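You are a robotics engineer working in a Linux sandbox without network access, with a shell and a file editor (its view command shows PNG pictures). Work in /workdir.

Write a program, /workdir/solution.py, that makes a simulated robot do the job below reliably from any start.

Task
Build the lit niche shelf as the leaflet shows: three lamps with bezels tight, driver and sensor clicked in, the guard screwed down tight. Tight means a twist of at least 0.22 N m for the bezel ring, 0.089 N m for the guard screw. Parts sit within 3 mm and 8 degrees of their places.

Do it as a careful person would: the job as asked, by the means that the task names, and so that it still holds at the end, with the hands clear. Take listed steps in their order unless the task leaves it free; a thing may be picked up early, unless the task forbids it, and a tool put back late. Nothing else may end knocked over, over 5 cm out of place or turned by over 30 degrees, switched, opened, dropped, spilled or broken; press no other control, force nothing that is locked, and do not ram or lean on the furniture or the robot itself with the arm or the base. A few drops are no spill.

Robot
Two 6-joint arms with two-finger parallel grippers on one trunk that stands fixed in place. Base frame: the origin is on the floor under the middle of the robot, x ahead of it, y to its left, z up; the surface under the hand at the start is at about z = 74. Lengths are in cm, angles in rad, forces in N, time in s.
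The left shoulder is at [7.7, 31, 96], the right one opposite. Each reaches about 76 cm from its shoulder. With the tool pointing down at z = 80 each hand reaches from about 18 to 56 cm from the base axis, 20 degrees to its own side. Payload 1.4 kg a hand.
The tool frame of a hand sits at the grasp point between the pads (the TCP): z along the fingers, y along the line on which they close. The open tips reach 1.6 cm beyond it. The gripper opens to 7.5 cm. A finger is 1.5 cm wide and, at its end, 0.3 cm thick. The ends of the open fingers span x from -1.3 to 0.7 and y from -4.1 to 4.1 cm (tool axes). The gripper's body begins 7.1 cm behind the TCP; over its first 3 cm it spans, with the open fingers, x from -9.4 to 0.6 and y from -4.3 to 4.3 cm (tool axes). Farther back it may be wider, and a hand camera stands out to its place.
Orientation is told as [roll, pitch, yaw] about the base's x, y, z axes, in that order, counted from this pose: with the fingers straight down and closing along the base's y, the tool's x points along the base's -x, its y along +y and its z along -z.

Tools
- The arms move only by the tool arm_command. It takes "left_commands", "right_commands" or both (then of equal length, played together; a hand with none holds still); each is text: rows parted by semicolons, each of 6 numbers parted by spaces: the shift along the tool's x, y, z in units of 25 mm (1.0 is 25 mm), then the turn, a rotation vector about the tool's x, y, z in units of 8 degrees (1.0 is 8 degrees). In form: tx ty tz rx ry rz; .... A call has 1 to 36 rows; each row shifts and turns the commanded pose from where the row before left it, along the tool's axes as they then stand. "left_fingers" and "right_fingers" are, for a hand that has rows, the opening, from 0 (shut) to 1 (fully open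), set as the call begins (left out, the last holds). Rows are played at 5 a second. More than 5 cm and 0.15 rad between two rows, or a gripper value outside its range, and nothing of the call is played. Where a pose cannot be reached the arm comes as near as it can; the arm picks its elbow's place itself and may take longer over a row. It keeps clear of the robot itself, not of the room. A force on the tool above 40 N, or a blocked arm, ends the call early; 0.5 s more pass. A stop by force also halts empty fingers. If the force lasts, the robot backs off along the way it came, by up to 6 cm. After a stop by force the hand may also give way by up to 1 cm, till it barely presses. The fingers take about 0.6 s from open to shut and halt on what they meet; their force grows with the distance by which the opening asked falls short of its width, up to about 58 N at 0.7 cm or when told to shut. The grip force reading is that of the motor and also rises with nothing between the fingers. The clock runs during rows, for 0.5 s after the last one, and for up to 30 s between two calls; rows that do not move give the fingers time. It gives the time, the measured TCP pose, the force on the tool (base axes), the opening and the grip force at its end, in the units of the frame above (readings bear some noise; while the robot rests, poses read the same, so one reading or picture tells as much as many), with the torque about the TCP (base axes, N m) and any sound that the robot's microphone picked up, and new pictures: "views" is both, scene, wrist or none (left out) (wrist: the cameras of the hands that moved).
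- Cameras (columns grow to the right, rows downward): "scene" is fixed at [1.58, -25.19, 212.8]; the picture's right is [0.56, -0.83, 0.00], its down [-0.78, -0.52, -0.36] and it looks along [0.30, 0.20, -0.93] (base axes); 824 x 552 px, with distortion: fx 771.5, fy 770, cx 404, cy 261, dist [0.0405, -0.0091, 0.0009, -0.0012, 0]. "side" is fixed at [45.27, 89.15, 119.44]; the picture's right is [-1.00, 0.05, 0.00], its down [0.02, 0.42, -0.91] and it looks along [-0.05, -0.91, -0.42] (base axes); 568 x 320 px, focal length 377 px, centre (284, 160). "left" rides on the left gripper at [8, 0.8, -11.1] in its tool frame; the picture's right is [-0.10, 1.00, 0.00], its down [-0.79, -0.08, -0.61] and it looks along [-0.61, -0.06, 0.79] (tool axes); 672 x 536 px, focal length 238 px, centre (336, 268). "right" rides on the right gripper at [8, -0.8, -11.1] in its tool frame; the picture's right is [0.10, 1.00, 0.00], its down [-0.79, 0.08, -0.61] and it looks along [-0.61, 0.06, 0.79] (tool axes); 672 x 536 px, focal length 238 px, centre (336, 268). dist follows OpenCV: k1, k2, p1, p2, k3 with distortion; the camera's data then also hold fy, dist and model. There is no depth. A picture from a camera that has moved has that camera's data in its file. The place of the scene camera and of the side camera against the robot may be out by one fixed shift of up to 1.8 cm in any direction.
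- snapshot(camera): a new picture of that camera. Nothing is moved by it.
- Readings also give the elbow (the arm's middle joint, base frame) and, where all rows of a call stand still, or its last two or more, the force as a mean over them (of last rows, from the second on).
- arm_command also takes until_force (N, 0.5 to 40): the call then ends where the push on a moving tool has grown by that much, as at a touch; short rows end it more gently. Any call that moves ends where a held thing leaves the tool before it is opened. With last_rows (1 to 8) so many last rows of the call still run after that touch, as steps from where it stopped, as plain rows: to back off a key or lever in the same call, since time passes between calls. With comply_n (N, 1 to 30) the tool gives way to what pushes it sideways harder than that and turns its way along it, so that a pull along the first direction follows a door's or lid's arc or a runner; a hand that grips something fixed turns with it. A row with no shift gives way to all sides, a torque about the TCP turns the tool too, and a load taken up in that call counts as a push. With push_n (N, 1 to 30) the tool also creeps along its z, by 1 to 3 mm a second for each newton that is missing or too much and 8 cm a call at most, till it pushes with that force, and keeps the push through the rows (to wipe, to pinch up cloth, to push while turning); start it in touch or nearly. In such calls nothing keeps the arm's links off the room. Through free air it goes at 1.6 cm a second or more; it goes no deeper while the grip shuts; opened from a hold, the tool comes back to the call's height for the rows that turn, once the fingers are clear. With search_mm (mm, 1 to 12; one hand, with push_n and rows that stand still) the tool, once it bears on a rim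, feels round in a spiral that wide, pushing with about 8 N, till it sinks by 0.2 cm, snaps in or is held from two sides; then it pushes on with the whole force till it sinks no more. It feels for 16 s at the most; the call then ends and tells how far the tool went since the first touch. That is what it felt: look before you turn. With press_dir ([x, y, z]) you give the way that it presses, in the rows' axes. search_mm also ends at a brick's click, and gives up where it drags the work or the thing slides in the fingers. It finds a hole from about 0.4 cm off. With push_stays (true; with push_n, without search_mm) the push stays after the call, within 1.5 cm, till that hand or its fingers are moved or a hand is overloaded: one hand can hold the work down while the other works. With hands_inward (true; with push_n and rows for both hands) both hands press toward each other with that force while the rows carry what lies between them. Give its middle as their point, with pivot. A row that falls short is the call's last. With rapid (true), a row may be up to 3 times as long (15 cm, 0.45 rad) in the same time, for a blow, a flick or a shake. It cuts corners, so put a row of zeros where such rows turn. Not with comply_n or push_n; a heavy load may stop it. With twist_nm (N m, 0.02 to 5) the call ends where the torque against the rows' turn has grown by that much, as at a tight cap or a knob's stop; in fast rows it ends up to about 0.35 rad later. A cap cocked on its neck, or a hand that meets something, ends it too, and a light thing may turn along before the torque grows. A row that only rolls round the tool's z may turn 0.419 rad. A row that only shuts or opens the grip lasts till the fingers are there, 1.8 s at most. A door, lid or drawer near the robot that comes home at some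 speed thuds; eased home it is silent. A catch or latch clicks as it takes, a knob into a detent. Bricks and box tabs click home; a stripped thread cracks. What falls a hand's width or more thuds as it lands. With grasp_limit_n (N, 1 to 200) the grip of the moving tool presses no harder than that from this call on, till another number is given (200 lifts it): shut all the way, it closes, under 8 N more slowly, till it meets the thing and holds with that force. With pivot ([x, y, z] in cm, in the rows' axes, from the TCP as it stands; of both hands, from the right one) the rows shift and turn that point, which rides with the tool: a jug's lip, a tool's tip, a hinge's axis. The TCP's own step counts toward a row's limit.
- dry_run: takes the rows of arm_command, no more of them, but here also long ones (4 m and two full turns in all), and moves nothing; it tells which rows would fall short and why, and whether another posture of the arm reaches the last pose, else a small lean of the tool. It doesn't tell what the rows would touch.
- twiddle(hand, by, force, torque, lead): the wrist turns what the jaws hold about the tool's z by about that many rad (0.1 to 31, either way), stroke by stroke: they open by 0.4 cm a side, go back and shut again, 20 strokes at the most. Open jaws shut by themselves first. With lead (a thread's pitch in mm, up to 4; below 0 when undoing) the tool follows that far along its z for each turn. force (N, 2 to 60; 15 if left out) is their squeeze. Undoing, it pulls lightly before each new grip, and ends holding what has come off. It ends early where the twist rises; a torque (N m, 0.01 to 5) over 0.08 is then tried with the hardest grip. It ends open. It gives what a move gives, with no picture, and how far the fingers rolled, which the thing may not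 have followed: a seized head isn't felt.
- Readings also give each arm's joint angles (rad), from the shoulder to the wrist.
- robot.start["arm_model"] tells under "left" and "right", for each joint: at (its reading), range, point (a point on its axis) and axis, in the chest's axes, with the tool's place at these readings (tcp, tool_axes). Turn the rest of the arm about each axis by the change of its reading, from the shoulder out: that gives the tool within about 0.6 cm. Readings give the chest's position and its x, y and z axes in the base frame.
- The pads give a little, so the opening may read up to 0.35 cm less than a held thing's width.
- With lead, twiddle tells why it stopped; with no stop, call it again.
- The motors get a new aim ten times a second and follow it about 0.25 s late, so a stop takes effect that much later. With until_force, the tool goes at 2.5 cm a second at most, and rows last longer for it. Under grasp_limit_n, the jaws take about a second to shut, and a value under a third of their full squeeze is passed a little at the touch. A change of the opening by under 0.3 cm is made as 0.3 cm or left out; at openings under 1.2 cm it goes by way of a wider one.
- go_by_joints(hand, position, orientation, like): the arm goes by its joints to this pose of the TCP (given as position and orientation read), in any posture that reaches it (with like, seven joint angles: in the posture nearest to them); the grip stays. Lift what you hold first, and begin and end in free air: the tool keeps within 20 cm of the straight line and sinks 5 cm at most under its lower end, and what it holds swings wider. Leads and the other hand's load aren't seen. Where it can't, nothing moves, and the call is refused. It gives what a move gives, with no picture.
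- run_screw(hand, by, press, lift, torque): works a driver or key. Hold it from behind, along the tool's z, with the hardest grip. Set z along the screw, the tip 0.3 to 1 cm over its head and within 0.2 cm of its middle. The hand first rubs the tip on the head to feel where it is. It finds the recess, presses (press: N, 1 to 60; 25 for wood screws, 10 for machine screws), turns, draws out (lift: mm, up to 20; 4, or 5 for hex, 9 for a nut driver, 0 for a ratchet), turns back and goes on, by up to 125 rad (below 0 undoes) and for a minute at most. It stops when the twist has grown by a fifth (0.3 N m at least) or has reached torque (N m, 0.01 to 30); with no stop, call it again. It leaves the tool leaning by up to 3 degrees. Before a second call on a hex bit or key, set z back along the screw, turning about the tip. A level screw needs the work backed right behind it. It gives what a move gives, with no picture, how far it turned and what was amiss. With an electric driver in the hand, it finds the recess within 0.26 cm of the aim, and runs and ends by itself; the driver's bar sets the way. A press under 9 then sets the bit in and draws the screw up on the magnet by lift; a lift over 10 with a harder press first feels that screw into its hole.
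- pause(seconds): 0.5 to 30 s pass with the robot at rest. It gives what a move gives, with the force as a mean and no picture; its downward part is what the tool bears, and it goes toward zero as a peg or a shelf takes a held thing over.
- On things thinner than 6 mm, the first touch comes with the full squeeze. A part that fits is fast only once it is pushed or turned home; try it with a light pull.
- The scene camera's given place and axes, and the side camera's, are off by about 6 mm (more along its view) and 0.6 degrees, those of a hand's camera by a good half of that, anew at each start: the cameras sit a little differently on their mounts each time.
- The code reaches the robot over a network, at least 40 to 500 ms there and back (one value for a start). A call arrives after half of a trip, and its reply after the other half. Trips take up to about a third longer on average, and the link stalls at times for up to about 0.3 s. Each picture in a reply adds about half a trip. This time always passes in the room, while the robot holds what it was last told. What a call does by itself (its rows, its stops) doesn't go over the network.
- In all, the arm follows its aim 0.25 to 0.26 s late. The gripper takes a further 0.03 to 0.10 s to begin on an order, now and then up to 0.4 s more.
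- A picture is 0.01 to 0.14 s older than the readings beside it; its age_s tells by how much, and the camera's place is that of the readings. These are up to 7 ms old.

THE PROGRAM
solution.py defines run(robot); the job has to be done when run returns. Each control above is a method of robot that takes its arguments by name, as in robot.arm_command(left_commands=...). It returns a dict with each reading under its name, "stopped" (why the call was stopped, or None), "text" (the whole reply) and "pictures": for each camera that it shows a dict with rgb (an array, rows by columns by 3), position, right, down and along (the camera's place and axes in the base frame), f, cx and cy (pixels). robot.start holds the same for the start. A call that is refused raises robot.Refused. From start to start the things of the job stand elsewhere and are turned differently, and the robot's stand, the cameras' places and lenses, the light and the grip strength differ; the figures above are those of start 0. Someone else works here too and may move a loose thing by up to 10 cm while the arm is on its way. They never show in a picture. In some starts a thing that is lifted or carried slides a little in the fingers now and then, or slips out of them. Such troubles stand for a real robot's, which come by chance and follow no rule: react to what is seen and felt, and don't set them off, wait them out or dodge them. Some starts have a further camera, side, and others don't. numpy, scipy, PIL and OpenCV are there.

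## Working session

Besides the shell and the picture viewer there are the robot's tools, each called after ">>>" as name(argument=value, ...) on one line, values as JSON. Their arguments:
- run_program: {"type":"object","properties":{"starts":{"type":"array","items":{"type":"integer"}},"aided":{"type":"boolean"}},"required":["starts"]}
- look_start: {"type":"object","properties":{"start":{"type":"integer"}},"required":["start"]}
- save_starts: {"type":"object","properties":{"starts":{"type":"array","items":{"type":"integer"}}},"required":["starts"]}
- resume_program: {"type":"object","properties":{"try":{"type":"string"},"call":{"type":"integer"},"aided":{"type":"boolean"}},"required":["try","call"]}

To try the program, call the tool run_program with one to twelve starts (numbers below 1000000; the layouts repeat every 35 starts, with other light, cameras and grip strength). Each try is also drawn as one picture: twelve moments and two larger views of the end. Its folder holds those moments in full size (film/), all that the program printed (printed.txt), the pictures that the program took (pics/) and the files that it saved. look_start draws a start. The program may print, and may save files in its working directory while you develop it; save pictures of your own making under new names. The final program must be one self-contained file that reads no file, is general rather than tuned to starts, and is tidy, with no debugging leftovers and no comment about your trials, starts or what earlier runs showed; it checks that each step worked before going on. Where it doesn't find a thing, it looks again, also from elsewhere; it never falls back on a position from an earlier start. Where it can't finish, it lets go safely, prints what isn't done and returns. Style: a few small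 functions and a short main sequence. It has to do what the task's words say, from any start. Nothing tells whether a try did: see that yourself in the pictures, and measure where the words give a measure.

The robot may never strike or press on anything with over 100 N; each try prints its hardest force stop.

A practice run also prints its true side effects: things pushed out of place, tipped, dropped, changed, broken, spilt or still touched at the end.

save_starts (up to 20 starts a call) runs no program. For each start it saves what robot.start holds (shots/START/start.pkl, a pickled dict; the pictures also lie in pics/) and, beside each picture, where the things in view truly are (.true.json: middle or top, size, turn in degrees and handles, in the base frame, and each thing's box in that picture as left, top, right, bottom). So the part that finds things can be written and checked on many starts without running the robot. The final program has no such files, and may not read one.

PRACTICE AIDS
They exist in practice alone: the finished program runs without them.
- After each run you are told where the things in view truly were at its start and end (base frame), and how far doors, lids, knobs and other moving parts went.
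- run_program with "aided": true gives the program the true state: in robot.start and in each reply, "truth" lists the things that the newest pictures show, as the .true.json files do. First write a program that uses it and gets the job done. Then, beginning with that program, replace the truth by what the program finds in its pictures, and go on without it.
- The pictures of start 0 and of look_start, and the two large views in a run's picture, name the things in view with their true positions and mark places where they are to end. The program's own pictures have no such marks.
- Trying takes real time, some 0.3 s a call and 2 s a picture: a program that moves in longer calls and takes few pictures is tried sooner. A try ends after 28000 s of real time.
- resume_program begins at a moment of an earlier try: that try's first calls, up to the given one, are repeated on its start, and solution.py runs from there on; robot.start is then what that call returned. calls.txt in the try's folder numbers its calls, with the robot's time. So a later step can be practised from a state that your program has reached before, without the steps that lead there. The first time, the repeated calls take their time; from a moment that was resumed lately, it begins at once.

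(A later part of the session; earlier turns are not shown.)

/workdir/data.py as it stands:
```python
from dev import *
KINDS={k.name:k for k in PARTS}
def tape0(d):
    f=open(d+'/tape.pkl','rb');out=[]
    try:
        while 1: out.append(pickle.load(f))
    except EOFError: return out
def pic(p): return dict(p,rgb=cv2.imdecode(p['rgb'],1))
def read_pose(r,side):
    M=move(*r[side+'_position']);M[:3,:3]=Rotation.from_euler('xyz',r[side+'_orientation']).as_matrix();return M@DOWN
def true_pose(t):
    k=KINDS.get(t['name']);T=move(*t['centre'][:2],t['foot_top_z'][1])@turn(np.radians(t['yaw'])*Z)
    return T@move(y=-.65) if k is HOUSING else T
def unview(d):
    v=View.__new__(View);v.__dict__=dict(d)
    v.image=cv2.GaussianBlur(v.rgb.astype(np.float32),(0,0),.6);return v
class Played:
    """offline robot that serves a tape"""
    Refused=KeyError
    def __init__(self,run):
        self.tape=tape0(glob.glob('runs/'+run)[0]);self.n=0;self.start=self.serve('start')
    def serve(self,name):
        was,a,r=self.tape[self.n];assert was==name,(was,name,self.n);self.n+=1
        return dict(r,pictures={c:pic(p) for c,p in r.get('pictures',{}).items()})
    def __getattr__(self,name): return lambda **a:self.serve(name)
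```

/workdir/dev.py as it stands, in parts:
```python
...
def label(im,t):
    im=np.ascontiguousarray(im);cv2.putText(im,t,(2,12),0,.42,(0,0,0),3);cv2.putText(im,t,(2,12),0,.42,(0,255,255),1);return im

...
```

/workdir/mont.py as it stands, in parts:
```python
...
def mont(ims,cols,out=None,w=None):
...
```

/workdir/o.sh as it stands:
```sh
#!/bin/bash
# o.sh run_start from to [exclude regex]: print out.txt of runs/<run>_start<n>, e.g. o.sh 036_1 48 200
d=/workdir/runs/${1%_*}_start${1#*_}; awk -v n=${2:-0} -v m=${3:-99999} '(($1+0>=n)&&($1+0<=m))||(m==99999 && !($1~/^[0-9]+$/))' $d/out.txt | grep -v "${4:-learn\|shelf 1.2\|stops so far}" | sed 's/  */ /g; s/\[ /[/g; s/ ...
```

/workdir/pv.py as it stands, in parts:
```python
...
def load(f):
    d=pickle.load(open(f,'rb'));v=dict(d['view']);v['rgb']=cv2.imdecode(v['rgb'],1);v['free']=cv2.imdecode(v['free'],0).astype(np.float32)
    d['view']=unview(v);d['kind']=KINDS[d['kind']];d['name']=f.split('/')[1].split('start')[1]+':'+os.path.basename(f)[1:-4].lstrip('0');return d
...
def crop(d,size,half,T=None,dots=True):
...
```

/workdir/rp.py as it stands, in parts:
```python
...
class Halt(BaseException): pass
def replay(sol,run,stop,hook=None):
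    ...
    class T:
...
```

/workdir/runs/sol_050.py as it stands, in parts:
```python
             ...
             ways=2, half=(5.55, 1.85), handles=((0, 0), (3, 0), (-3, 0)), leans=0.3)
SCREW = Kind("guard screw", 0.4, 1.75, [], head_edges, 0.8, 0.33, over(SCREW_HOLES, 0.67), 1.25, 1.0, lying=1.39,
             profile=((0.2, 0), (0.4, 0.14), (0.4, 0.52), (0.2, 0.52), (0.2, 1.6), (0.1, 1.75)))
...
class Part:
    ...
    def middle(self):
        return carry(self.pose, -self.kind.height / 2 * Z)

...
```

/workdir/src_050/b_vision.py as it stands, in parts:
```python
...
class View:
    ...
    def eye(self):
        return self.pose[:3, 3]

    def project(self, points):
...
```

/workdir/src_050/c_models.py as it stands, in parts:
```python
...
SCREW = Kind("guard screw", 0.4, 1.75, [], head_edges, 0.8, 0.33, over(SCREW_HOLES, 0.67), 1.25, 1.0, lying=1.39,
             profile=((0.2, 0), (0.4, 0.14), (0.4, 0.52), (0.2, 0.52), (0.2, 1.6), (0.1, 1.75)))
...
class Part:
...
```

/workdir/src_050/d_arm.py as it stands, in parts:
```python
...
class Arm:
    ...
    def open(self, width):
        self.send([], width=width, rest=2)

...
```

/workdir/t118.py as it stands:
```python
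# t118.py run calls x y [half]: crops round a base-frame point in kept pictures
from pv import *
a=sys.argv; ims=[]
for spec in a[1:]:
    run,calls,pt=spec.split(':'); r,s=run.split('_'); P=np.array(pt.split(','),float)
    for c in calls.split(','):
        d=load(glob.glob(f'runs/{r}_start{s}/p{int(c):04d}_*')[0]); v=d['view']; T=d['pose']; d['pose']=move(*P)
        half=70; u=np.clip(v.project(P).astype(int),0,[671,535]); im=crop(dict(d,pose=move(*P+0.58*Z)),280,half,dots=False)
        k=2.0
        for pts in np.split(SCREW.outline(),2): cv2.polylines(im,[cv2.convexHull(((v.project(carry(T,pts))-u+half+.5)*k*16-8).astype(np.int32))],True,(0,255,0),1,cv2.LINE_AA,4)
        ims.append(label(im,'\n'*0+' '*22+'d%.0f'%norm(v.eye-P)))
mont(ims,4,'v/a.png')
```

View /workdir/v/a.png

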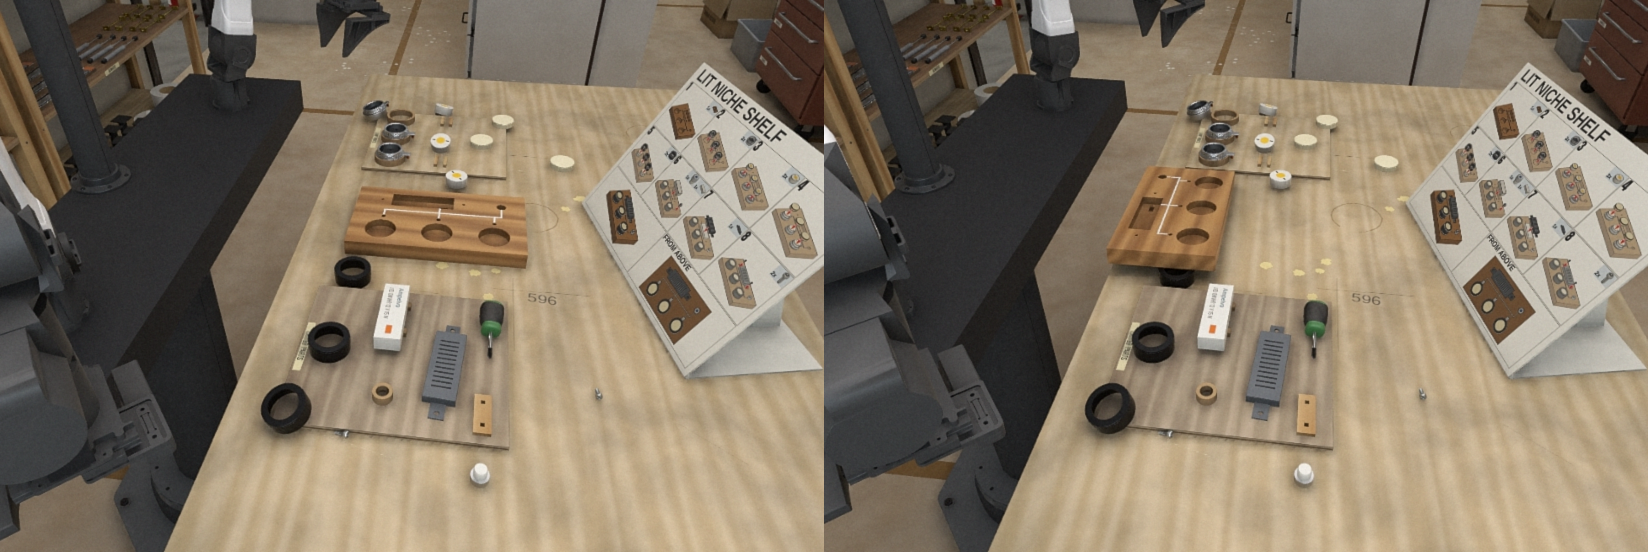

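```bash
cd /workdir && cat > t130.py <<'E'
from rp import *
G,rig=replay('sol_050.py','050_start90',20)
for p in rig.loose:
    if p.kind.name!='guard screw': print(p.kind.name,p.middle.round(1))
print(rig.scene_shift,[T[:3,3].round(1) for T in rig.trays],rig.edge[:3,3])
E
python3 t130.py; ./o.sh 050_90 31 53 'zzz' 150 | head -30;  ./o.sh 050_89 585 660 'learn\|shelf 1.2\|stops so far\|rehearse' 140 | head -70
```

```text
plug-in driver [ 43.5 -17.1  76.5]
diffuser [71.9 35.5 74.6]
touch sensor [ 57.  -40.2  75.1]
driver guard [ 51.7 -24.4  75.6]
diffuser [54.8 41.5 75.5]
light module [50.5 25.1 75.2]
lamp housing [36.  41.5 76.2]
lamp housing [36.  32.3 76.2]
diffuser [59.5 51.8 75.5]
touch sensor [46.3 35.3 76. ]
touch sensor [ 32.4 -27.9  76. ]
bezel ring [ 35.2 -22.3  76. ]
light module [46.1 37.2 76.1]
bezel ring [35.9 31.9 76. ]
bezel ring [29.6 54.1 75.1]
bezel ring [36.2 41.3 76. ]
lamp housing [28.8 54.  75.3]
bezel ring [ 56.7 -15.9  76. ]
plug-in driver [43.1 -9.7 75.6]
light module [ 43.4 -19.9  76.1]
plug-in driver [ 43.7 -23.4  76.5]
driver guard [ 51.5 -31.4  75.6]
lamp housing [ 52.  -22.8  76.2]
lamp housing [ 51.8 -28.3  76.2]
driver guard [ 55.  -18.1  75.6]
diffuser [50.4 27.4 74.6]
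diffuser [45.9 40.2 75.5]
light module [43.2 -8.5 75.2]
light module [ 43.1 -17.   76.1]
light module [45.7 54.9 75.2]
diffuser [ 43.2 -21.   75.5]
driver guard [ 43.2 -16.1  75.6]
diffuser [45.3 57.5 74.6]
touch sensor [ 43.6 -22.5  76. ]
lamp housing [ 43.4 -21.9  76.2]
lamp housing [ 43.4 -14.   76.2]
diffuser [ 42.9 -12.   75.5]
touch sensor [45.7 54.9 75.1]
light module [ 42.9 -12.5  76.1]
diffuser [ 43.4 -15.5  75.5]
lamp housing [45.5 54.8 75.3]
touch sensor [50.5 23.4 75.1]
touch sensor [44.2 57.4 75.1]
touch sensor [ 43.3 -11.3  76. ]
lamp housing [50.5 24.  75.3]
diffuser [82.6 31.7 74.6]
lamp housing [81.5 27.5 75.3]
lamp housing [46.4 36.  76.2]
light module [82.3 30.6 75.2]
plug-in driver [82.  28.2 75.6]
lamp housing [76.2 17.2 75.3]
light module [76.8 12.3 75.2]
driver guard [83.4 32.6 74.6]
plug-in driver [77.  15.8 75.6]
light module [ 57.3 -40.4  75.2]
diffuser [77.3 18.2 74.6]
diffuser [77.3 13.8 74.6]
driver guard [77.5 18.  74.6]
lamp housing [ 41.9 -17.9  76.2]
diffuser [80.6 28.6 74.6]
lamp housing [76.8 13.  75.3]
driver guard [80.  26.2 74.6]
lamp housing [82.8 31.8 75.3]
plug-in driver [78.3 22.3 75.6]
driver guard [ 43.4 -23.1  75.6]
plug-in driver [78.   2.7 75.6]
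plug-in driver [46.4 37.6 76.5]
driver guard [79.3  6.8 74.6]
plug-in driver [76.8  9.4 75.6]
driver guard [42.8 -8.  74.6]
driver guard [ 82.9 -18.2  74.6]
plug-in driver [46.4 49.8 76.5]
driver guard [46.  41.3 75.6]
[ 0.6 -3.5 -0. ] [array([47.6, 40.2, 74.9]), array([ 45.4, -23.3,  74.9])] [24.  -3.5 74. ]
 31 lifted 6.907325403246887 4.7 [-6.4, -6.8, -8.8] [-0.6 -0.6 5.1]
 40 shelf 1.2 306 0.92
 40 learn left [8.6 6.2 -12.8 3.8 -2.8 -0.6] [0.2 0.2 -1.8 1.9 -1. 0.]
 42 shelf 1.2 311 0.93
 42 learn left [2.2 0.3 -1.3 0.5 -2. -0.1] [0.7 0.1 -0.3 0.4 -1.2 -0.]
 44 shelf 1.2 346 0.91
 44 learn left [0.2 -1.3 1.3 1.7 0.9 -0.1] [0. -0.3 0.9 1.2 0.7 -0.]
 48 shelf 1.2 294 0.93
 48 learn right [-8.6 3.8 -8.7 2.6 4.3 -0.7] [-1.6 0.3 -4.1 1.6 2.7 -0.1]
 50 shelf 1.2 300 0.96
 50 learn right [-2.9 0.8 -5.1 -0.3 2.9 0.5] [-1.4 0.1 -2.7 -0.3 1.8 0.1]
 52 shelf 1.2 349 0.92
 52 learn right [1.2 -0.8 -3.3 2.3 1.1 -0.5] [-0.3 0.1 -2.1 1.7 0.6 -0.1]
 52 ## move_shelf OK 102
 52 ===== housing0 at 146 18:39:40 cpu 15
 585 load False 0.92 66 [0. 0. -0. -0.1 0.1 0.]
 585 off seat [-0.9 1.2 4.9] [-0.4 -0.3 -0.1]
 589 load False 0.92 66 [0.1 0.1 -0.1 0.1 0.2 -0.]
 590 off seat [-0.9 -1.8 1.4] [0.1 -0.4 -0.3]
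 592 load False 0.92 66 [-0. -0. 0.1 -0.1 0.2 0.1]
 592 off seat [-0.5 -1.1 1.1] [-0.3 -0.1 -0.4]
 596 load False 0.93 67 [0. -0. -0. -0. 0.1 0.]
 597 off seat [2.5 0.7 13.8] [0.5 -0.4 0.1]
 599 load False 0.92 66 [0. 0. -0. -0. 0. 0.]
 599 off seat [2.9 3.6 14.4] [0.8 -0.5 0.2]
 603 load False 0.92 66 [0. -0. -0. 0. 0. -0.]
 604 off seat [-0.3 -2.4 1.5] [0.2 -0.3 -0.1]
 606 load False 0.92 66 [0. 0.1 0. 0. 0.1 0.]
 606 off seat [-0.9 -0.9 1.5] [-0.1 -0.6 0.]
 608 load False 0.9 65 [0. -0. -0. -0. 0. 0.]
 609 off seat [0.5 -2.5 1.3] [0.3 -0.1 0.]
 611 load False 0.92 66 [0. 0. 0. 0. 0.1 0.]
 611 off seat [-0.6 -0.8 1.2] [-0.1 -0.1 0.3]
 611 TROUBLE the bezel ring does not go in
 622 scene shelf 0.6005917159763313
 625 examine bezel ring right [42.7 -50.3 77.5] 0.95 [0. -0.2 0.] tilt 0.0
 630 track diffuser 0.56 [-0.3 0.2 -1.7] tilt 0.0
 630 check diffuser [-9. 6.9 0.] -16.52479514539877 [0. 0. 0.]
 630 ## ring2 OK 188
 630 ===== diffuser2 at 1413 19:29:46 cpu 136
 635 examine diffuser left [42. 8.5 78.6] 0.98 [-0.4 0.2 -2.4] tilt 10.0
 635 plan diffuser [41.7 8.7 76.8] tilt 10.0 left direct 11.9 best 11.9 take 11.1 hand tilt 2.0 None
 637 track diffuser 0.75 [0. -0. -0.2] tilt 9.0
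 640 track diffuser 0.25 [0.1 -0.1 0.1] tilt 0.0
 640 TROUBLE the diffuser is not where it was
 646 scene shelf 0.5971428571428572
 649 examine diffuser left [41.7 8.7 76.1] 0.73 [-0. -0.1 -0.] tilt 10.0
 649 plan diffuser [41.7 8.6 76.6] tilt 10.0 left direct inf best 22.8 take 18.6 hand tilt 2.0 (array([39.2, 47.2, 75.2]), np.float64(0.0))
 649 TROUBLE no hand reaches far enough
 655 scene shelf 0.5914285714285714
 658 examine diffuser right [42.3 -51.2 74.6] 0.94 [1.7 -0.8 0.3] tilt 0.0
```

```bash
cd /workdir && ./o.sh 050_88 860 2100 'learn\|shelf 1.2\|stops so far\|rehearse\|settle\|off seat\| load\|shove down\|shove end' 150 | awk '!/examine/ || $9+0>0.29 || $10+0>0.29 && $10+0<1' | head -110
```

```text
 860 shut 4.25 28.9
 873 track driver guard 0.94 [0.1 -0. -0.] tilt 0.0
 873 check driver guard [0.6 -0.5 0.] -0.2801611336035137 [-0.1 0.2 -0.4]
 873 ## guard0 OK 61
 873 ===== screw0 at 1845 19:36:56 cpu 190
 882 examine guard screw right [51.5 -51. 73.6] 0.49 [-0.6 0.4 1.] tilt 80.0
 882 plan guard screw [51.5 -49.9 74.7] tilt 80.0 right direct inf best 9.7 take 1.2 hand tilt 16.0 (array([44. , -9.6, 74.5]), np.float64(80.0))
 884 track guard screw 0.54 [0.3 -0.2 0.] tilt 80.0
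 886 track guard screw 0.54 [-0.2 0.1 -0.] tilt 80.0
 890 touch [-3.8 -4.2 7.6] [5.9 2.2 -0.5]
 891 touch [-4.1 -4.5 8.2] [1.9 8. -0.7]
 892 touch [0.9 1. -1.9] [-0.6 0.4 -0.7]
 893 shut 0.0 0.0
 893 TROUBLE the fingers did not get the guard screw
 899 scene shelf 0.5539568345323741
 904 examine guard screw right [50.9 -50.9 75.] 0.54 [0. 0.4 -0.6] tilt 80.0
 907 track driver guard 0.96 [0. -0.1 -0.] tilt 0.0
 907 check driver guard [0.4 -0.6 0.] -0.10412888181292601 [-0.1 0.3 -0.3]
 907 plan guard screw [51.4 -49.7 74.5] tilt 80.0 right direct inf best 11.8 take 3.3 hand tilt 15.0 (array([44. , -9.6, 74.5]), np.float64(80.0))
 909 track guard screw 0.51 [-0.1 -0. -0.1] tilt 80.0
 911 track guard screw 0.53 [0.1 -0.1 0.2] tilt 80.0
 915 touch [0.3 -0.2 -0.5] [-0.1 -1.6 0.5]
 917 shut 1.68 44.9
 930 examine guard screw right [44. -10.5 74.4] 0.49 [0. -0.1 0.1] tilt 80.0
 930 plan guard screw [44. -9.7 74.6] tilt 80.0 left direct 4.2 best 4.2 take 2.3 hand tilt 44.0 None
 934 track guard screw 0.42 [0.2 0. -0.1] tilt 80.0
 936 track guard screw 0.42 [-0.2 0. -0.1] tilt 80.0
 940 touch [-0.1 -1.1 -1.] [-0.3 1.3 0.4]
 944 shut 0.78 38.7
 962 track guard screw 0.0 [0.2 -0.8 0.] tilt 0.0
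 962 TROUBLE the guard screw is not where it was
 968 scene shelf 0.5755395683453237
 971 track guard screw 0.0 [0.2 -0.8 -0.] tilt 0.0
 971 shove left [39.1 5.7 79.2] [-5.2 -0. -0.] 0.0 tilt 0.0 lean 0.0
 989 examine guard screw right [66.4 -36.6 73.6] 0.47 [-0.9 0.4 0.9] tilt 80.0
 992 track driver guard 0.95 [-0. -0.1 -0.] tilt 0.0
 992 check driver guard [-0.4 -0.9 0.] -0.10300306181349583 [-0.1 0.2 0.7]
 992 plan guard screw [66.3 -36.4 74.7] tilt 80.0 right direct inf best 11.2 take 1.6 hand tilt 34.0 (array([44. , -4.1, 74.5]), np.float64(80.0))
 994 track guard screw 0.57 [0.1 0.2 0.1] tilt 80.0
 996 track guard screw 0.49 [-0. -0.3 0.] tilt 80.0
1000 touch [6.2 -0.5 -5.9] [-7.3 0.1 0.2]
1001 touch [0.3 -0. -0.3] [0. 0.6 0.2]
1005 shut 0.79 41.2
1018 examine guard screw right [44.2 -4.9 74.4] 0.58 [0.3 -0.5 -0.1] tilt 80.0
1018 plan guard screw [44.5 -4.6 74.4] tilt 80.0 left direct 4.2 best 4.2 take 2.3 hand tilt 44.0 None
1022 track guard screw 0.55 [-0.3 0. 0.] tilt 80.0
1024 track guard screw 0.55 [-0. -0. 0.1] tilt 80.0
1028 touch [-0.1 -1.6 -1.4] [0. 1.9 0.4]
1032 shut 0.78 40.0
1064 track guard screw 0.66 [-0. 0. -0.] tilt 0.0
1064 check guard screw [-0.3 0.1 0.] -0.02520035672361587 [0. -0. 0.]
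1064 ## screw0 OK 445
1064 ===== screw1 at 2290 19:44:05 cpu 217
1071 examine guard screw left [33.4 5. 76.8] 0.66 [3.1 0.4 0.8] tilt 0.0
1144 examine guard screw left [33.4 5. 76.8] 0.71 [3. 0.4 0.8] tilt 0.0
1190 examine guard screw left [33. 4.6 76.4] 0.68 [3.5 0.9 1.2] tilt 0.0
1226 examine guard screw left [40.9 14.2 73.6] 0.43 [-1.5 -3.9 0.9] tilt 80.0
1278 plan guard screw [40.2 10.4 74.7] tilt 80.0 left direct inf best inf take inf hand tilt 148.0 None
1278 shove left [38.6 10.3 76.6] [4.8 0.6 0.] 2.6 tilt 17.0 lean 17.0
1292 examine guard screw left [42.4 10.7 74.5] 0.56 [-3.2 -0.5 -0.1] tilt 80.0
1292 plan guard screw [40. 10.4 74.6] tilt 80.0 left direct inf best inf take inf hand tilt 148.0 None
1292 shove left [38.5 10.2 76.6] [4.8 0.6 0.] 5.9 tilt 17.0 lean 17.0
1304 examine guard screw left [42.3 10.6 74.5] 0.55 [-3.1 -0.3 0.] tilt 80.0
1304 plan guard screw [40. 10.4 74.7] tilt 80.0 left direct inf best inf take inf hand tilt 148.0 None
1304 shove left [38.5 10.3 76.6] [4.8 0.6 0.] 4.4 tilt 17.0 lean 17.0
1316 examine guard screw left [42.2 10.7 74.5] 0.52 [-3. -0.5 -0.1] tilt 80.0
1316 plan guard screw [40.1 10.4 74.6] tilt 80.0 left direct inf best inf take inf hand tilt 148.0 None
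1316 shove left [38.5 10.2 76.5] [4.8 0.6 0.] 5.9 tilt 17.0 lean 17.0
1328 examine guard screw left [42.3 10.6 74.4] 0.56 [-3.1 -0.4 0.] tilt 80.0
1328 plan guard screw [40. 10.4 74.6] tilt 80.0 left direct inf best inf take inf hand tilt 148.0 None
1328 shove left [38.5 10.2 76.5] [4.8 0.6 0.] 5.6 tilt 17.0 lean 17.0
1340 examine guard screw left [42.3 10.6 74.5] 0.58 [-3.1 -0.4 0.1] tilt 80.0
1340 plan guard screw [40. 10.4 74.7] tilt 80.0 left direct inf best inf take inf hand tilt 148.0 None
1340 shove left [38.5 10.2 76.6] [4.8 0.6 0.] 5.0 tilt 17.0 lean 17.0
1352 examine guard screw left [42.2 10.6 74.5] 0.58 [-3. -0.4 -0.2] tilt 80.0
1352 plan guard screw [40.1 10.4 74.5] tilt 80.0 left direct inf best inf take inf hand tilt 148.0 None
1352 shove left [38.6 10.2 76.5] [4.8 0.6 0.] 6.7 tilt 17.0 lean 17.0
1364 examine guard screw left [42.4 10.7 74.4] 0.57 [-3.2 -0.4 0.1] tilt 80.0
1364 plan guard screw [40. 10.4 74.6] tilt 80.0 left direct inf best inf take inf hand tilt 148.0 None
1364 shove left [38.5 10.2 76.6] [4.8 0.6 0.] 5.4 tilt 17.0 lean 17.0
1376 examine guard screw left [42.2 10.6 74.5] 0.61 [-3. -0.5 -0.1] tilt 80.0
1376 plan guard screw [40.1 10.3 74.5] tilt 80.0 left direct inf best inf take inf hand tilt 148.0 None
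1376 TROUBLE no hand reaches far enough
1382 scene shelf 0.5587529976019184
1387 examine guard screw left [33.4 5. 76.8] 0.65 [3. 0.4 0.8] tilt 0.0
1458 examine guard screw left [33.4 5. 76.8] 0.68 [3. 0.4 0.8] tilt 0.0
1484 examine guard screw right [34.6 -43.5 74.5] 0.51 [-0.4 0.2 1.1] tilt 0.0
1484 shove right [35.2 -44.6 78.] [-2. 2.6 0.] -8.2 tilt 0.0 lean 0.0
1497 examine guard screw right [32.9 -41.7 75.6] 0.48 [0.4 -0.7 0.1] tilt 0.0
1497 shove right [33.9 -44. 78.] [-1.3 3. 0.] -11.4 tilt 0.0 lean 0.0
1510 examine guard screw right [32.6 -40.6 75.7] 0.45 [0. -0.9 0.1] tilt 0.0
1510 shove right [32.8 -43.2 78.] [-0.4 3.3 0.] -4.7 tilt 0.0 lean 0.0
1525 examine guard screw right [32.4 -39.7 75.8] 0.53 [1.2 -1.1 -0.2] tilt 0.0
1525 plan guard screw [33.5 -40.7 76.5] tilt 0.0 right direct 2.5 best 2.5 take 1.1 hand tilt 30.0 None
1527 track guard screw 0.27 [0.1 0. 0.] tilt 0.0
1529 track guard screw 0.31 [-0.1 -0.2 -0.] tilt 0.0
1532 lowered [-0.1 -0.5 4. -0.1 -0.1 0.2]
1534 shut 0.06 0.1
1534 TROUBLE the fingers did not get the guard screw
1540 scene shelf 0.5899280575539568
1545 examine guard screw left [33.4 5. 76.8] 0.64 [3.1 0.5 0.8] tilt 0.0
1587 examine guard screw right [33.6 -40.9 75.8] 0.49 [0.3 0.1 0.1] tilt 0.0
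1587 shove right [34.1 -42.5 78.] [-0.4 3.3 0.] -5.0 tilt 0.0 lean 0.0
1601 examine guard screw right [33.8 -39.3 75.9] 0.48 [0.4 -1. -0.3] tilt 0.0
1601 plan guard screw [34.2 -40.4 76.5] tilt 0.0 right direct 2.5 best 2.5 take 1.1 hand tilt 30.0 None
1603 track guard screw 0.34 [0.1 0.2 -0.] tilt 0.0
1605 track guard screw 0.2 [0.2 -0.1 0.] tilt 0.0
1605 TROUBLE the guard screw is not where it was
1611 scene shelf 0.592326139088729
1616 examine guard screw left [33.4 5. 76.8] 0.63 [3.1 0.5 0.8] tilt 0.0
```

```bash
cd /workdir; ./o.sh 050_111 850 1300 'learn\|shelf 1.2\|stops so far\|rehearse\|settle\|off seat\| load\|shove down\|shove end' 150 | awk '!/examine/ || $9+0>0.29 || $10+0>0.29 && $10+0<1' | head -50;  ./o.sh 050_88 944 972 'learn\|shelf 1.2\|stops so far\|rehearse' 120; rm -f v/a.png; python3 pv.py 050_start88 '0951,0954,0956,0958,0962,0971,1226,1292,1484,1525,1527,1601' 6 270 60 nodots
```

```text
 851 track guard screw 0.53 [-0. -0. 0.] tilt 80.0
 855 touch [-0.1 0.4 1.1] [0.1 -0.3 -1.2]
 857 shut 0.77 46.5
 871 examine guard screw right [38.8 -10.2 75.4] 0.64 [0.2 -0.1 -0.3] tilt 80.0
 871 plan guard screw [39. -11.2 75.3] tilt 80.0 right direct 4.3 best 4.3 take 2.4 hand tilt 44.0 None
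 873 track guard screw 0.6 [-0.1 0. 0.1] tilt 80.0
 875 track guard screw 0.64 [0.1 0. 0.1] tilt 80.0
 879 touch [-0. 0.4 -0.3] [0.5 0.1 0.3]
 881 shut 0.79 43.9
 904 track guard screw 0.05 [0.4 -0.3 0.] tilt 0.0
 904 TROUBLE the guard screw is not where it was
 910 scene shelf 0.6930455635491607
 913 track guard screw 0.09 [0.2 -0.2 0.] tilt 0.0
 913 shove left [30.5 -0.6 79.2] [5.2 -0. -0.] 0.0 tilt 0.0 lean 0.0
 927 examine guard screw left [36.5 -0.4 76.8] 0.71 [-2.2 -1.3 0.4] tilt 80.0
 930 track driver guard 0.94 [-0. 0.1 -0.1] tilt 0.0
 930 check driver guard [-0.2 1.2 0.] -0.5339597269114904 [-0.1 0.1 0.]
 930 plan guard screw [33.8 -2.4 77.4] tilt 80.0 right direct 4.3 best 4.3 take 2.4 hand tilt 44.0 None
 934 track guard screw 0.6 [-0. -0. 0.] tilt 80.0
 936 track guard screw 0.64 [0. 0. 0.] tilt 80.0
 940 touch [-1.2 -1.5 1.7] [5.4 7. 0.1]
 941 touch [-0.4 -0.5 0.6] [-2. -1.2 0.3]
 942 touch [-0. -0. 0.] [-0.3 -1.3 0.3]
 944 shut 0.77 46.6
 983 track guard screw 0.68 [-0. -0. -0.] tilt 0.0
 983 check guard screw [-0.1 -0.2 0.] -0.0002006851167379864 [-0. -0. -0.]
 983 ## screw0 OK 402
 983 ===== screw1 at 2549 19:51:50 cpu 174
1089 examine guard screw right [66.1 -31. 74.5] 0.3 [0.9 0.3 -0.1] tilt 80.0
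1107 examine guard screw right [65.5 -29.5 74.5] 0.3 [0.5 -1.4 0.9] tilt 80.0
1197 TROUBLE no loose guard screw is in sight
1203 scene shelf 0.6858513189448441
1269 examine guard screw right [65.8 -31. 74.5] 0.37 [1.2 0.5 -0.1] tilt 80.0
1279 examine guard screw right [33.7 -2. 76.4] 0.6 [0. 1.2 1.3] tilt 0.0
 944 shut 0.78 38.7
 948 load 0.98 [1.2 0. 0.9]
 951 load 0.85 [-0.1 -0.1 -0.]
 953 load 0.86 [-0. -0. -0.]
 953 off seat [-3.9 1.7 0.1] [0.2 -0.4 -0.]
 956 load 0.85 [0. -0. 0.]
 958 load 0.85 [0.5 -0.2 0.4]
 958 off seat [0.6 -0.1 -1.5] [-0.1 -0.6 0.]
 962 track guard screw 0.0 [0.2 -0.8 0.] tilt 0.0
 962 TROUBLE the guard screw is not where it was
 968 scene shelf 0.5755395683453237
 971 track guard screw 0.0 [0.2 -0.8 -0.] tilt 0.0
 971 shove left [39.1 5.7 79.2] [-5.2 -0. -0.] 0.0 tilt 0.0 lean 0.0
```

View /workdir/v/a.png

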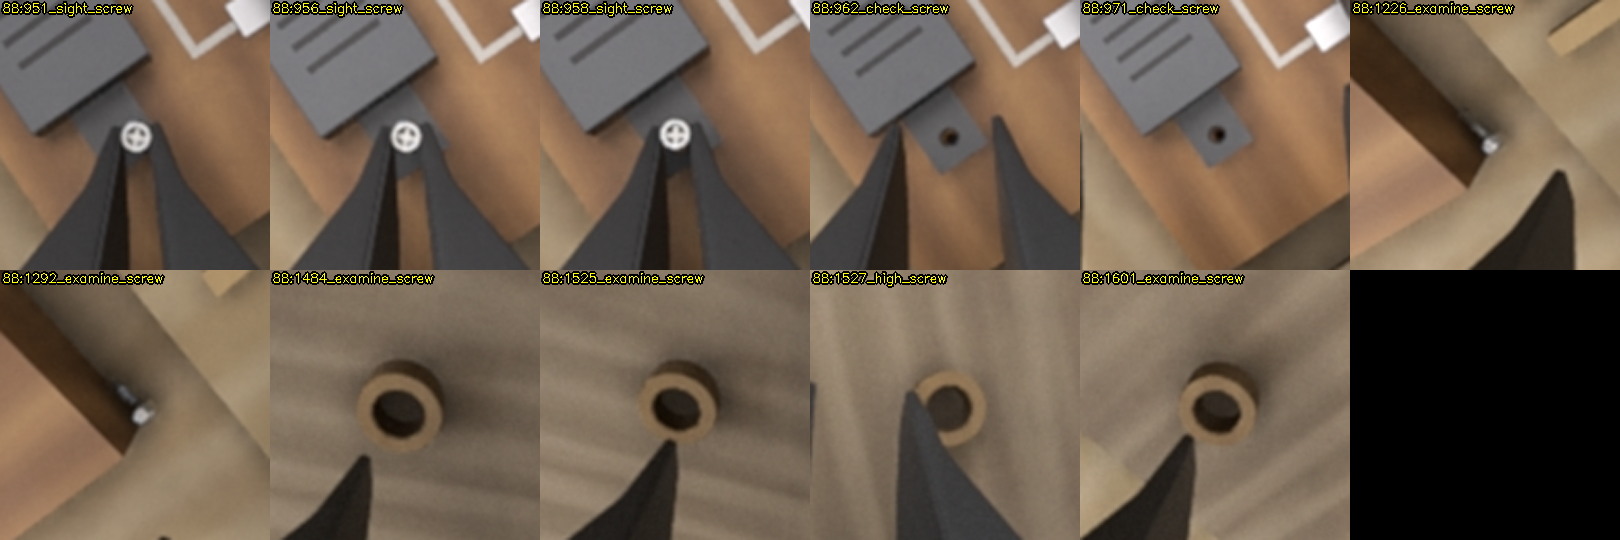

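```bash
cd /workdir && cat > t131.py <<'E'
import re,glob,sys,numpy as np
num=lambda s:np.array(s.split(),float)
for f in sorted(sum([glob.glob(f'/workdir/runs/{r}_*/out.txt') for r in sys.argv[1:]],[])):
    stage='';seq=None
    for l in open(f):
        if '=====' in l: stage=l.split()[2]
        if not stage.startswith('screw'): continue
        if ' shut ' in l: seq=[];loads=[];first=l.split()[0]
        if seq is None: continue
        b=re.findall(r'\[(.*?)\]',l)
        if ' load ' in l: loads.append(num(b[0]))
        if 'off seat' in l: v=num(b[0]);seq.append('%.1f(%.1f)'%(v[2],np.hypot(*v[:2])))
        if seq and ('track guard screw' in l or 'TROUBLE' in l):
            ok=l.split()[4] if 'track' in l else 'NO'
            print(f[14:-8].replace('start',''),first,'OK ' if ok!='NO' and float(ok)>0.5 else 'BAD','l%.1f'%loads[0][0],'%.1f'%np.sum(loads[1:],0)[0],' '.join(seq)[:120]);seq=None
E
python3 t131.py 048 049 050; rm -f v/a.png; python3 t118.py 050_111:1087,1089,1105,1107,1267,1269:66,-30.5,74.5 050_111:900,904:33.5,-0.7,78 2>&1 | tail -1; ls runs/050_start111 | grep 'p108[5-9]\|p110[5-7]\|p126[6-9]\|p089\|p090'
```

```text
048_37 204 OK  l0.7 -0.2 0.8(5.2) -1.5(0.8)
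048_37 273 OK  l0.8 -0.4 0.4(4.8) -0.4(0.2) -2.4(0.7)
048_42 172 OK  l0.8 0.0 1.9(3.6) -0.8(0.6)
048_42 251 OK  l1.1 0.0 2.7(6.0) -0.0(0.9)
048_45 132 BAD l1.4 0.0 -3.3(3.9) -4.1(0.3) -4.1(0.8) -3.4(2.5) -4.3(3.3) -3.6(3.4) -3.5(3.2) -3.8(5.6) -3.3(0.9) -2.6(3.3) -3.4(0.8)
048_45 223 OK  l0.4 -0.4 1.7(5.7) -0.6(0.3)
048_45 288 OK  l0.7 -0.2 -0.1(3.1) 0.8(1.1) -2.8(0.6)
048_46 549 OK  l0.5 -0.1 2.2(7.4) -0.3(0.7)
048_48 182 OK  l-0.0 -0.6 1.2(3.8) -0.2(0.2)
048_48 245 OK  l0.3 -0.3 1.1(5.3) -0.5(0.3)
048_50 148 BAD l0.7 2.0 1.1(4.3) 0.1(3.9) -0.1(3.9) -0.7(4.4) -0.2(0.7) -0.1(3.2) -0.3(1.1)
048_50 284 BAD l1.0 0.0 -0.1(5.4) 2.8(0.7) -0.4(1.9) -0.5(2.1) 3.3(2.5) -0.5(2.1) -0.3(3.4) -0.5(4.1) 2.1(0.5) -0.5(2.3) 1.6(2.3)
048_50 367 BAD l0.7 0.1 -0.0(5.9) -0.4(2.2) 1.1(0.4) -0.2(2.2) 3.7(2.8) -0.4(2.2) -0.3(1.9) -0.4(4.7) 1.2(0.7) -0.3(2.6) 3.6(3.2)
048_50 452 BAD l1.1 0.0 -1.4(5.9) -1.6(1.6) -1.6(1.2) -0.7(2.2) 2.8(2.7) -1.7(1.4) -1.6(2.5) -1.7(4.0) -0.7(1.8) -1.7(1.9) 2.5(3.3)
048_50 540 BAD l1.0 0.0 -1.5(4.3) 0.3(0.5) 1.5(0.8) -1.5(3.2) 2.0(1.9) -1.5(3.3) -1.5(2.8) -1.7(5.7) -1.6(3.4) -1.5(2.8) 1.6(1.4)
048_50 626 BAD l1.0 0.0 -1.6(4.2) -1.6(2.7) 1.3(1.0) -0.8(1.8) -1.7(3.0) -1.7(2.7) -1.6(4.3) -1.6(7.8) 0.2(0.6) -1.7(2.7) 2.2(2.4)
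048_50 711 BAD l0.9 0.1 -0.8(4.5) -1.0(1.6) -0.2(1.5) -0.2(1.0) -0.7(3.7) -1.1(2.0) -0.9(4.1) -1.2(5.6) -0.9(2.0) -0.8(1.8) -0.7(4.3)
048_53 291 OK  l0.6 -0.1 4.8(3.3) 2.0(0.7)
048_53 780 OK  l0.2 -0.1 1.6(5.2) -0.6(0.2)
048_54 164 OK  l0.1 -0.6 3.5(5.8) 1.3(0.3)
048_54 297 OK  l0.3 0.0 2.2(3.9) -1.3(0.2)
048_55 190 OK  l0.6 0.0 1.6(6.1) -0.9(0.4)
048_55 361 OK  l1.1 0.0 1.5(3.8) -1.2(0.5)
048_57 310 BAD l0.9 2.1 3.3(5.1) -0.8(4.5) 1.3(3.3) 0.9(0.8)
048_57 389 OK  l0.6 -0.1 7.8(5.4) 0.6(0.1)
048_61 160 OK  l0.3 -0.7 3.7(4.3) -0.6(0.4)
048_61 226 OK  l0.7 0.1 2.2(5.1) 0.5(1.6) 0.5(1.6) 0.4(1.6) -1.3(0.2)
048_69 188 OK  l0.9 -0.1 2.0(5.2) -0.8(0.1)
048_69 314 OK  l0.9 0.0 2.5(5.0) -0.4(0.2)
049_70 954 OK  l0.1 0.1 3.4(5.4) 1.1(0.5)
049_70 995 OK  l0.6 0.0 0.5(2.1) 0.6(2.2) 0.4(1.5) 0.5(1.7) -2.0(0.2)
049_72 812 OK  l0.2 -0.6 3.1(5.3) 0.4(0.2)
049_72 913 OK  l0.9 -0.4 2.6(3.3) -0.4(0.5)
049_73 919 OK  l0.3 0.0 2.2(5.2) 0.0(0.4)
049_73 989 OK  l0.6 0.0 2.9(4.6) 0.5(0.2)
049_75 970 BAD l0.1 0.6 8.2(7.0) 5.9(0.8) 5.2(0.6) 6.4(0.8) 6.2(0.6) 8.7(3.5)
049_75 1038 OK  l0.9 0.0 2.4(4.7) -0.5(0.1)
049_75 1097 OK  l0.3 0.1 6.0(3.3) 3.4(0.4)
049_76 922 OK  l-0.1 -0.1 5.5(5.7) 2.7(0.3)
049_77 902 OK  l0.3 0.0 3.2(5.6) 1.1(0.2)
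049_77 976 OK  l0.9 0.2 2.2(4.2) -0.4(0.1)
049_78 821 OK  l0.6 -0.4 -1.0(3.8) -4.0(1.1) -3.9(1.2) -3.9(1.2) -3.9(1.3)
049_78 986 OK  l0.5 0.4 3.0(5.5) -0.2(0.6)
049_79 922 OK  l0.3 -0.4 0.9(4.9) -1.5(0.4)
049_79 997 OK  l1.1 -0.2 -1.0(0.8)
049_80 894 OK  l1.2 0.5 -0.4(5.5) -0.5(1.4) -3.5(0.6)
049_80 996 OK  l1.2 -0.3 0.5(4.0) -2.0(0.2)
049_81 971 OK  l0.2 0.0 5.0(4.9) 3.9(2.1) 1.3(0.4)
049_81 1061 OK  l1.0 -0.1 1.3(3.3) -1.2(0.3)
050_111 881 BAD l0.3 0.0 5.1(5.8) 3.7(1.2) 3.7(1.3) 3.7(1.3) 3.7(1.1)
050_111 944 OK  l1.2 -0.8 -2.4(4.8) -3.5(3.6) -1.9(1.9) -2.1(0.9) -2.6(0.7) -2.3(1.6) -5.0(0.3)
050_82 853 OK  l0.6 1.5 -0.9(4.1) 0.7(0.8) 0.8(0.2) 0.9(1.1) 0.6(0.8) -0.1(3.9) 1.3(2.2) 1.3(3.0) 1.1(1.1) 0.6(3.4) -0.8(2.8) -0.8(2.7) -3.2(0.3
050_82 942 BAD l0.9 0.1 2.8(8.6) 3.2(3.5) 3.5(3.1) 3.8(0.6) 3.4(1.7) 3.3(2.2) 3.5(1.5) 4.2(4.1) 3.1(1.9) 3.8(1.6) 2.1(4.7)
050_82 1061 OK  l1.1 0.0 -0.6(5.6) -2.7(0.5)
050_83 865 OK  l1.0 -0.4 0.8(4.8) 0.4(1.9) 0.5(1.4) 0.8(2.2) -1.6(0.0)
050_83 1006 OK  l0.8 -0.6 1.9(3.4) -0.8(0.5)
050_84 795 OK  l0.5 -0.1 2.7(3.4) 0.2(0.6)
050_84 903 OK  l0.4 -1.0 4.1(5.4) 1.5(0.8)
050_85 887 OK  l0.4 -0.3 1.7(4.5) 0.4(2.1) 0.7(1.3) 1.0(2.6) -1.1(0.4)
050_85 965 OK  l0.7 0.0 2.9(5.6) 2.4(5.7) 2.2(4.6) 2.2(2.9) -0.1(0.3)
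050_87 911 OK  l0.8 0.8 0.6(4.3) 0.4(1.5) -2.6(0.5)
050_87 1023 OK  l0.5 0.0 2.8(5.0) 0.3(0.0)
050_88 944 BAD l1.2 0.4 0.1(4.3) -1.5(0.6)
050_88 1032 OK  l0.7 -0.4 2.4(4.1) 1.6(0.3) 0.5(1.7) 0.6(1.6) 0.5(1.5) 0.5(1.3) -1.6(0.4)
050_91 868 OK  l0.6 0.0 1.1(5.3) -0.0(0.6) -1.3(0.6)
050_91 930 OK  l1.0 0.5 1.2(5.4) -0.9(0.6)
050_92 940 OK  l0.7 0.1 0.2(4.2) -2.4(0.3)
050_92 986 OK  l0.5 0.1 2.2(4.8) -0.7(0.6)
050_93 866 BAD l0.1 -0.6 4.3(5.5) 2.7(0.4)
050_93 938 OK  l0.7 -0.3 2.8(3.8) 1.0(0.3)
IndexError: list index out of range
p0892_sight_screw.pkl
p0894_sight_screw.pkl
p0896_sight_screw.pkl
p0898_sight_screw.pkl
p0900_sight_screw.pkl
p0904_check_screw.pkl
p1085_examine_screw.pkl
p1089_examine_screw.pkl
p1107_examine_screw.pkl
p1267_examine_screw.pkl
p1269_examine_screw.pkl
```

```bash
cd /workdir && ./o.sh 050_88 1278 1305 'learn\|shelf 1.2\|stops so far\|settle' 150 | head -16; cat > t132.py <<'E'
from pv import *
ims=[]
for c in (1085,1089,1107,1267,1269):
    d=load(glob.glob(f'runs/050_start111/p{c:04d}_*')[0]); v=d['view']
    P=Part(SCREW,d['pose']).middle;u=v.project(P).astype(int);half=45
    ims.append(label(crop(d,315,half),' '*24+str(v.eye.round(0))))
    ims.append(crop(d,315,half,dots=False)); print(c,P)
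mont(ims[::2]+ims[1::2],5,'v/a.png')
E
rm -f v/a.png; python3 t132.py; ./o.sh 050_111 1085 1089;./o.sh 050_111 1105 1107; ./o.sh 050_111 1267 1269; ./o.sh 050_111 983 1060 | grep examine | cut -c1-70 | head -20
```

```text
1278 examine guard screw right [22.4 -32.3 74.5] 0.19 [-0.3 -0.1 0.7] tilt 80.0
1278 plan guard screw [40.2 10.4 74.7] tilt 80.0 left direct inf best inf take inf hand tilt 148.0 None
1278 shove left [38.6 10.3 76.6] [4.8 0.6 0.] 2.6 tilt 17.0 lean 17.0
1282 rehearse [0.6 0.9 2. -0.4 -0.2 0.2]
1283 shove down [1.9 3.6 8.3]
1284 shove end 0 [-1.2 -0.5 -6.2] [-7.7, 5.3, 0.3]
1292 examine guard screw left [42.4 10.7 74.5] 0.56 [-3.2 -0.5 -0.1] tilt 80.0
1292 plan guard screw [40. 10.4 74.6] tilt 80.0 left direct inf best inf take inf hand tilt 148.0 None
1292 shove left [38.5 10.2 76.6] [4.8 0.6 0.] 5.9 tilt 17.0 lean 17.0
1294 rehearse [0.7 -0.1 2.6 -0.4 -0.1 0.3]
1295 shove down [1.6 2.4 10.4]
1296 shove end 0 [-1. -1.6 -4.5] [-1.5, 1.1, 1.1]
1304 examine guard screw left [42.3 10.6 74.5] 0.55 [-3.1 -0.3 0.] tilt 80.0
1304 plan guard screw [40. 10.4 74.7] tilt 80.0 left direct inf best inf take inf hand tilt 148.0 None
1304 shove left [38.5 10.3 76.6] [4.8 0.6 0.] 4.4 tilt 17.0 lean 17.0
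1085 [87.449 24.943 74.069]
1089 [ 66.991 -30.656  74.439]
1107 [ 66.09  -30.875  75.401]
1267 [ 67.055 -30.437  74.277]
1269 [ 67.312 -30.621  74.277]
1085 examine guard screw left [86. 25.4 73.6] 0.2 [1.5 -0.5 0.4] tilt 80.0
1089 examine guard screw right [66.1 -31. 74.5] 0.3 [0.9 0.3 -0.1] tilt 80.0
1107 examine guard screw right [65.5 -29.5 74.5] 0.3 [0.5 -1.4 0.9] tilt 80.0
1269 settle guard screw [0.6 4.6 4.6 8.] [66.4 -31.1 74.5]
1269 settle guard screw [7.3 28.3 209.5 14.4] [66.5 -31.1 74.6]
1269 examine guard screw right [65.8 -31. 74.5] 0.37 [1.2 0.5 -0.1] tilt 80.0
 990 examine guard screw right [29.3 -16.9 73.6] 0.22 [1.2 0.1 0.5] ti
 992 examine guard screw right [37.3 -24.8 74.5] 0.29 [0.5 0.2 0.7] ti
 996 examine guard screw left [38.5 0. 76.4] 0.05 [0.2 1.8 0.8] tilt 8
1000 examine guard screw right [37.3 -17.2 74.5] 0.21 [0.5 -0.1 0.7] t
1004 examine guard screw left [38.8 19.2 76.4] 0.18 [1.3 1.8 0.7] tilt
1006 examine guard screw left [37.5 36.4 74.5] 0.11 [-0.4 0.3 0.7] til
1008 examine guard screw left [53.2 29. 74.5] 0.07 [-0.4 2.7 0.7] tilt
1010 examine guard screw left [37. 43.7 74.5] 0.14 [-0.2 -2.9 0.7] til
1012 examine guard screw left [38.8 9.7 76.4] 0.17 [-0. 1.4 0.7] tilt 
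1014 examine guard screw left [40. -2.2 76.4] 0.2 [-0.2 -3.3 1.2] tilt
1016 examine guard screw left [36.8 16.9 76.4] 0.05 [3.5 0.4 0.7] tilt
1020 examine guard screw right [65.8 -31.5 73.6] 0.25 [-0. 0.4 1.2] ti
1022 examine guard screw right [30.1 -58. 73.6] 0.21 [-3. 3.3 1.1] til
1047 examine guard screw left [47.8 17.6 73.6] 0.16 [3.2 1.2 1.5] tilt
1051 examine guard screw right [63.7 -19. 74.5] 0.02 [-1.4 -2.4 0.7] t
1053 examine guard screw right [31.2 -57.2 73.6] 0.17 [-2.5 1.2 1.5] t
1057 examine guard screw left [48.2 14.8 73.6] 0.13 [0.5 -2.3 0.6] til
1059 examine guard screw left [48.1 28.7 73.6] 0.1 [2.8 2.3 1.6] tilt 
```

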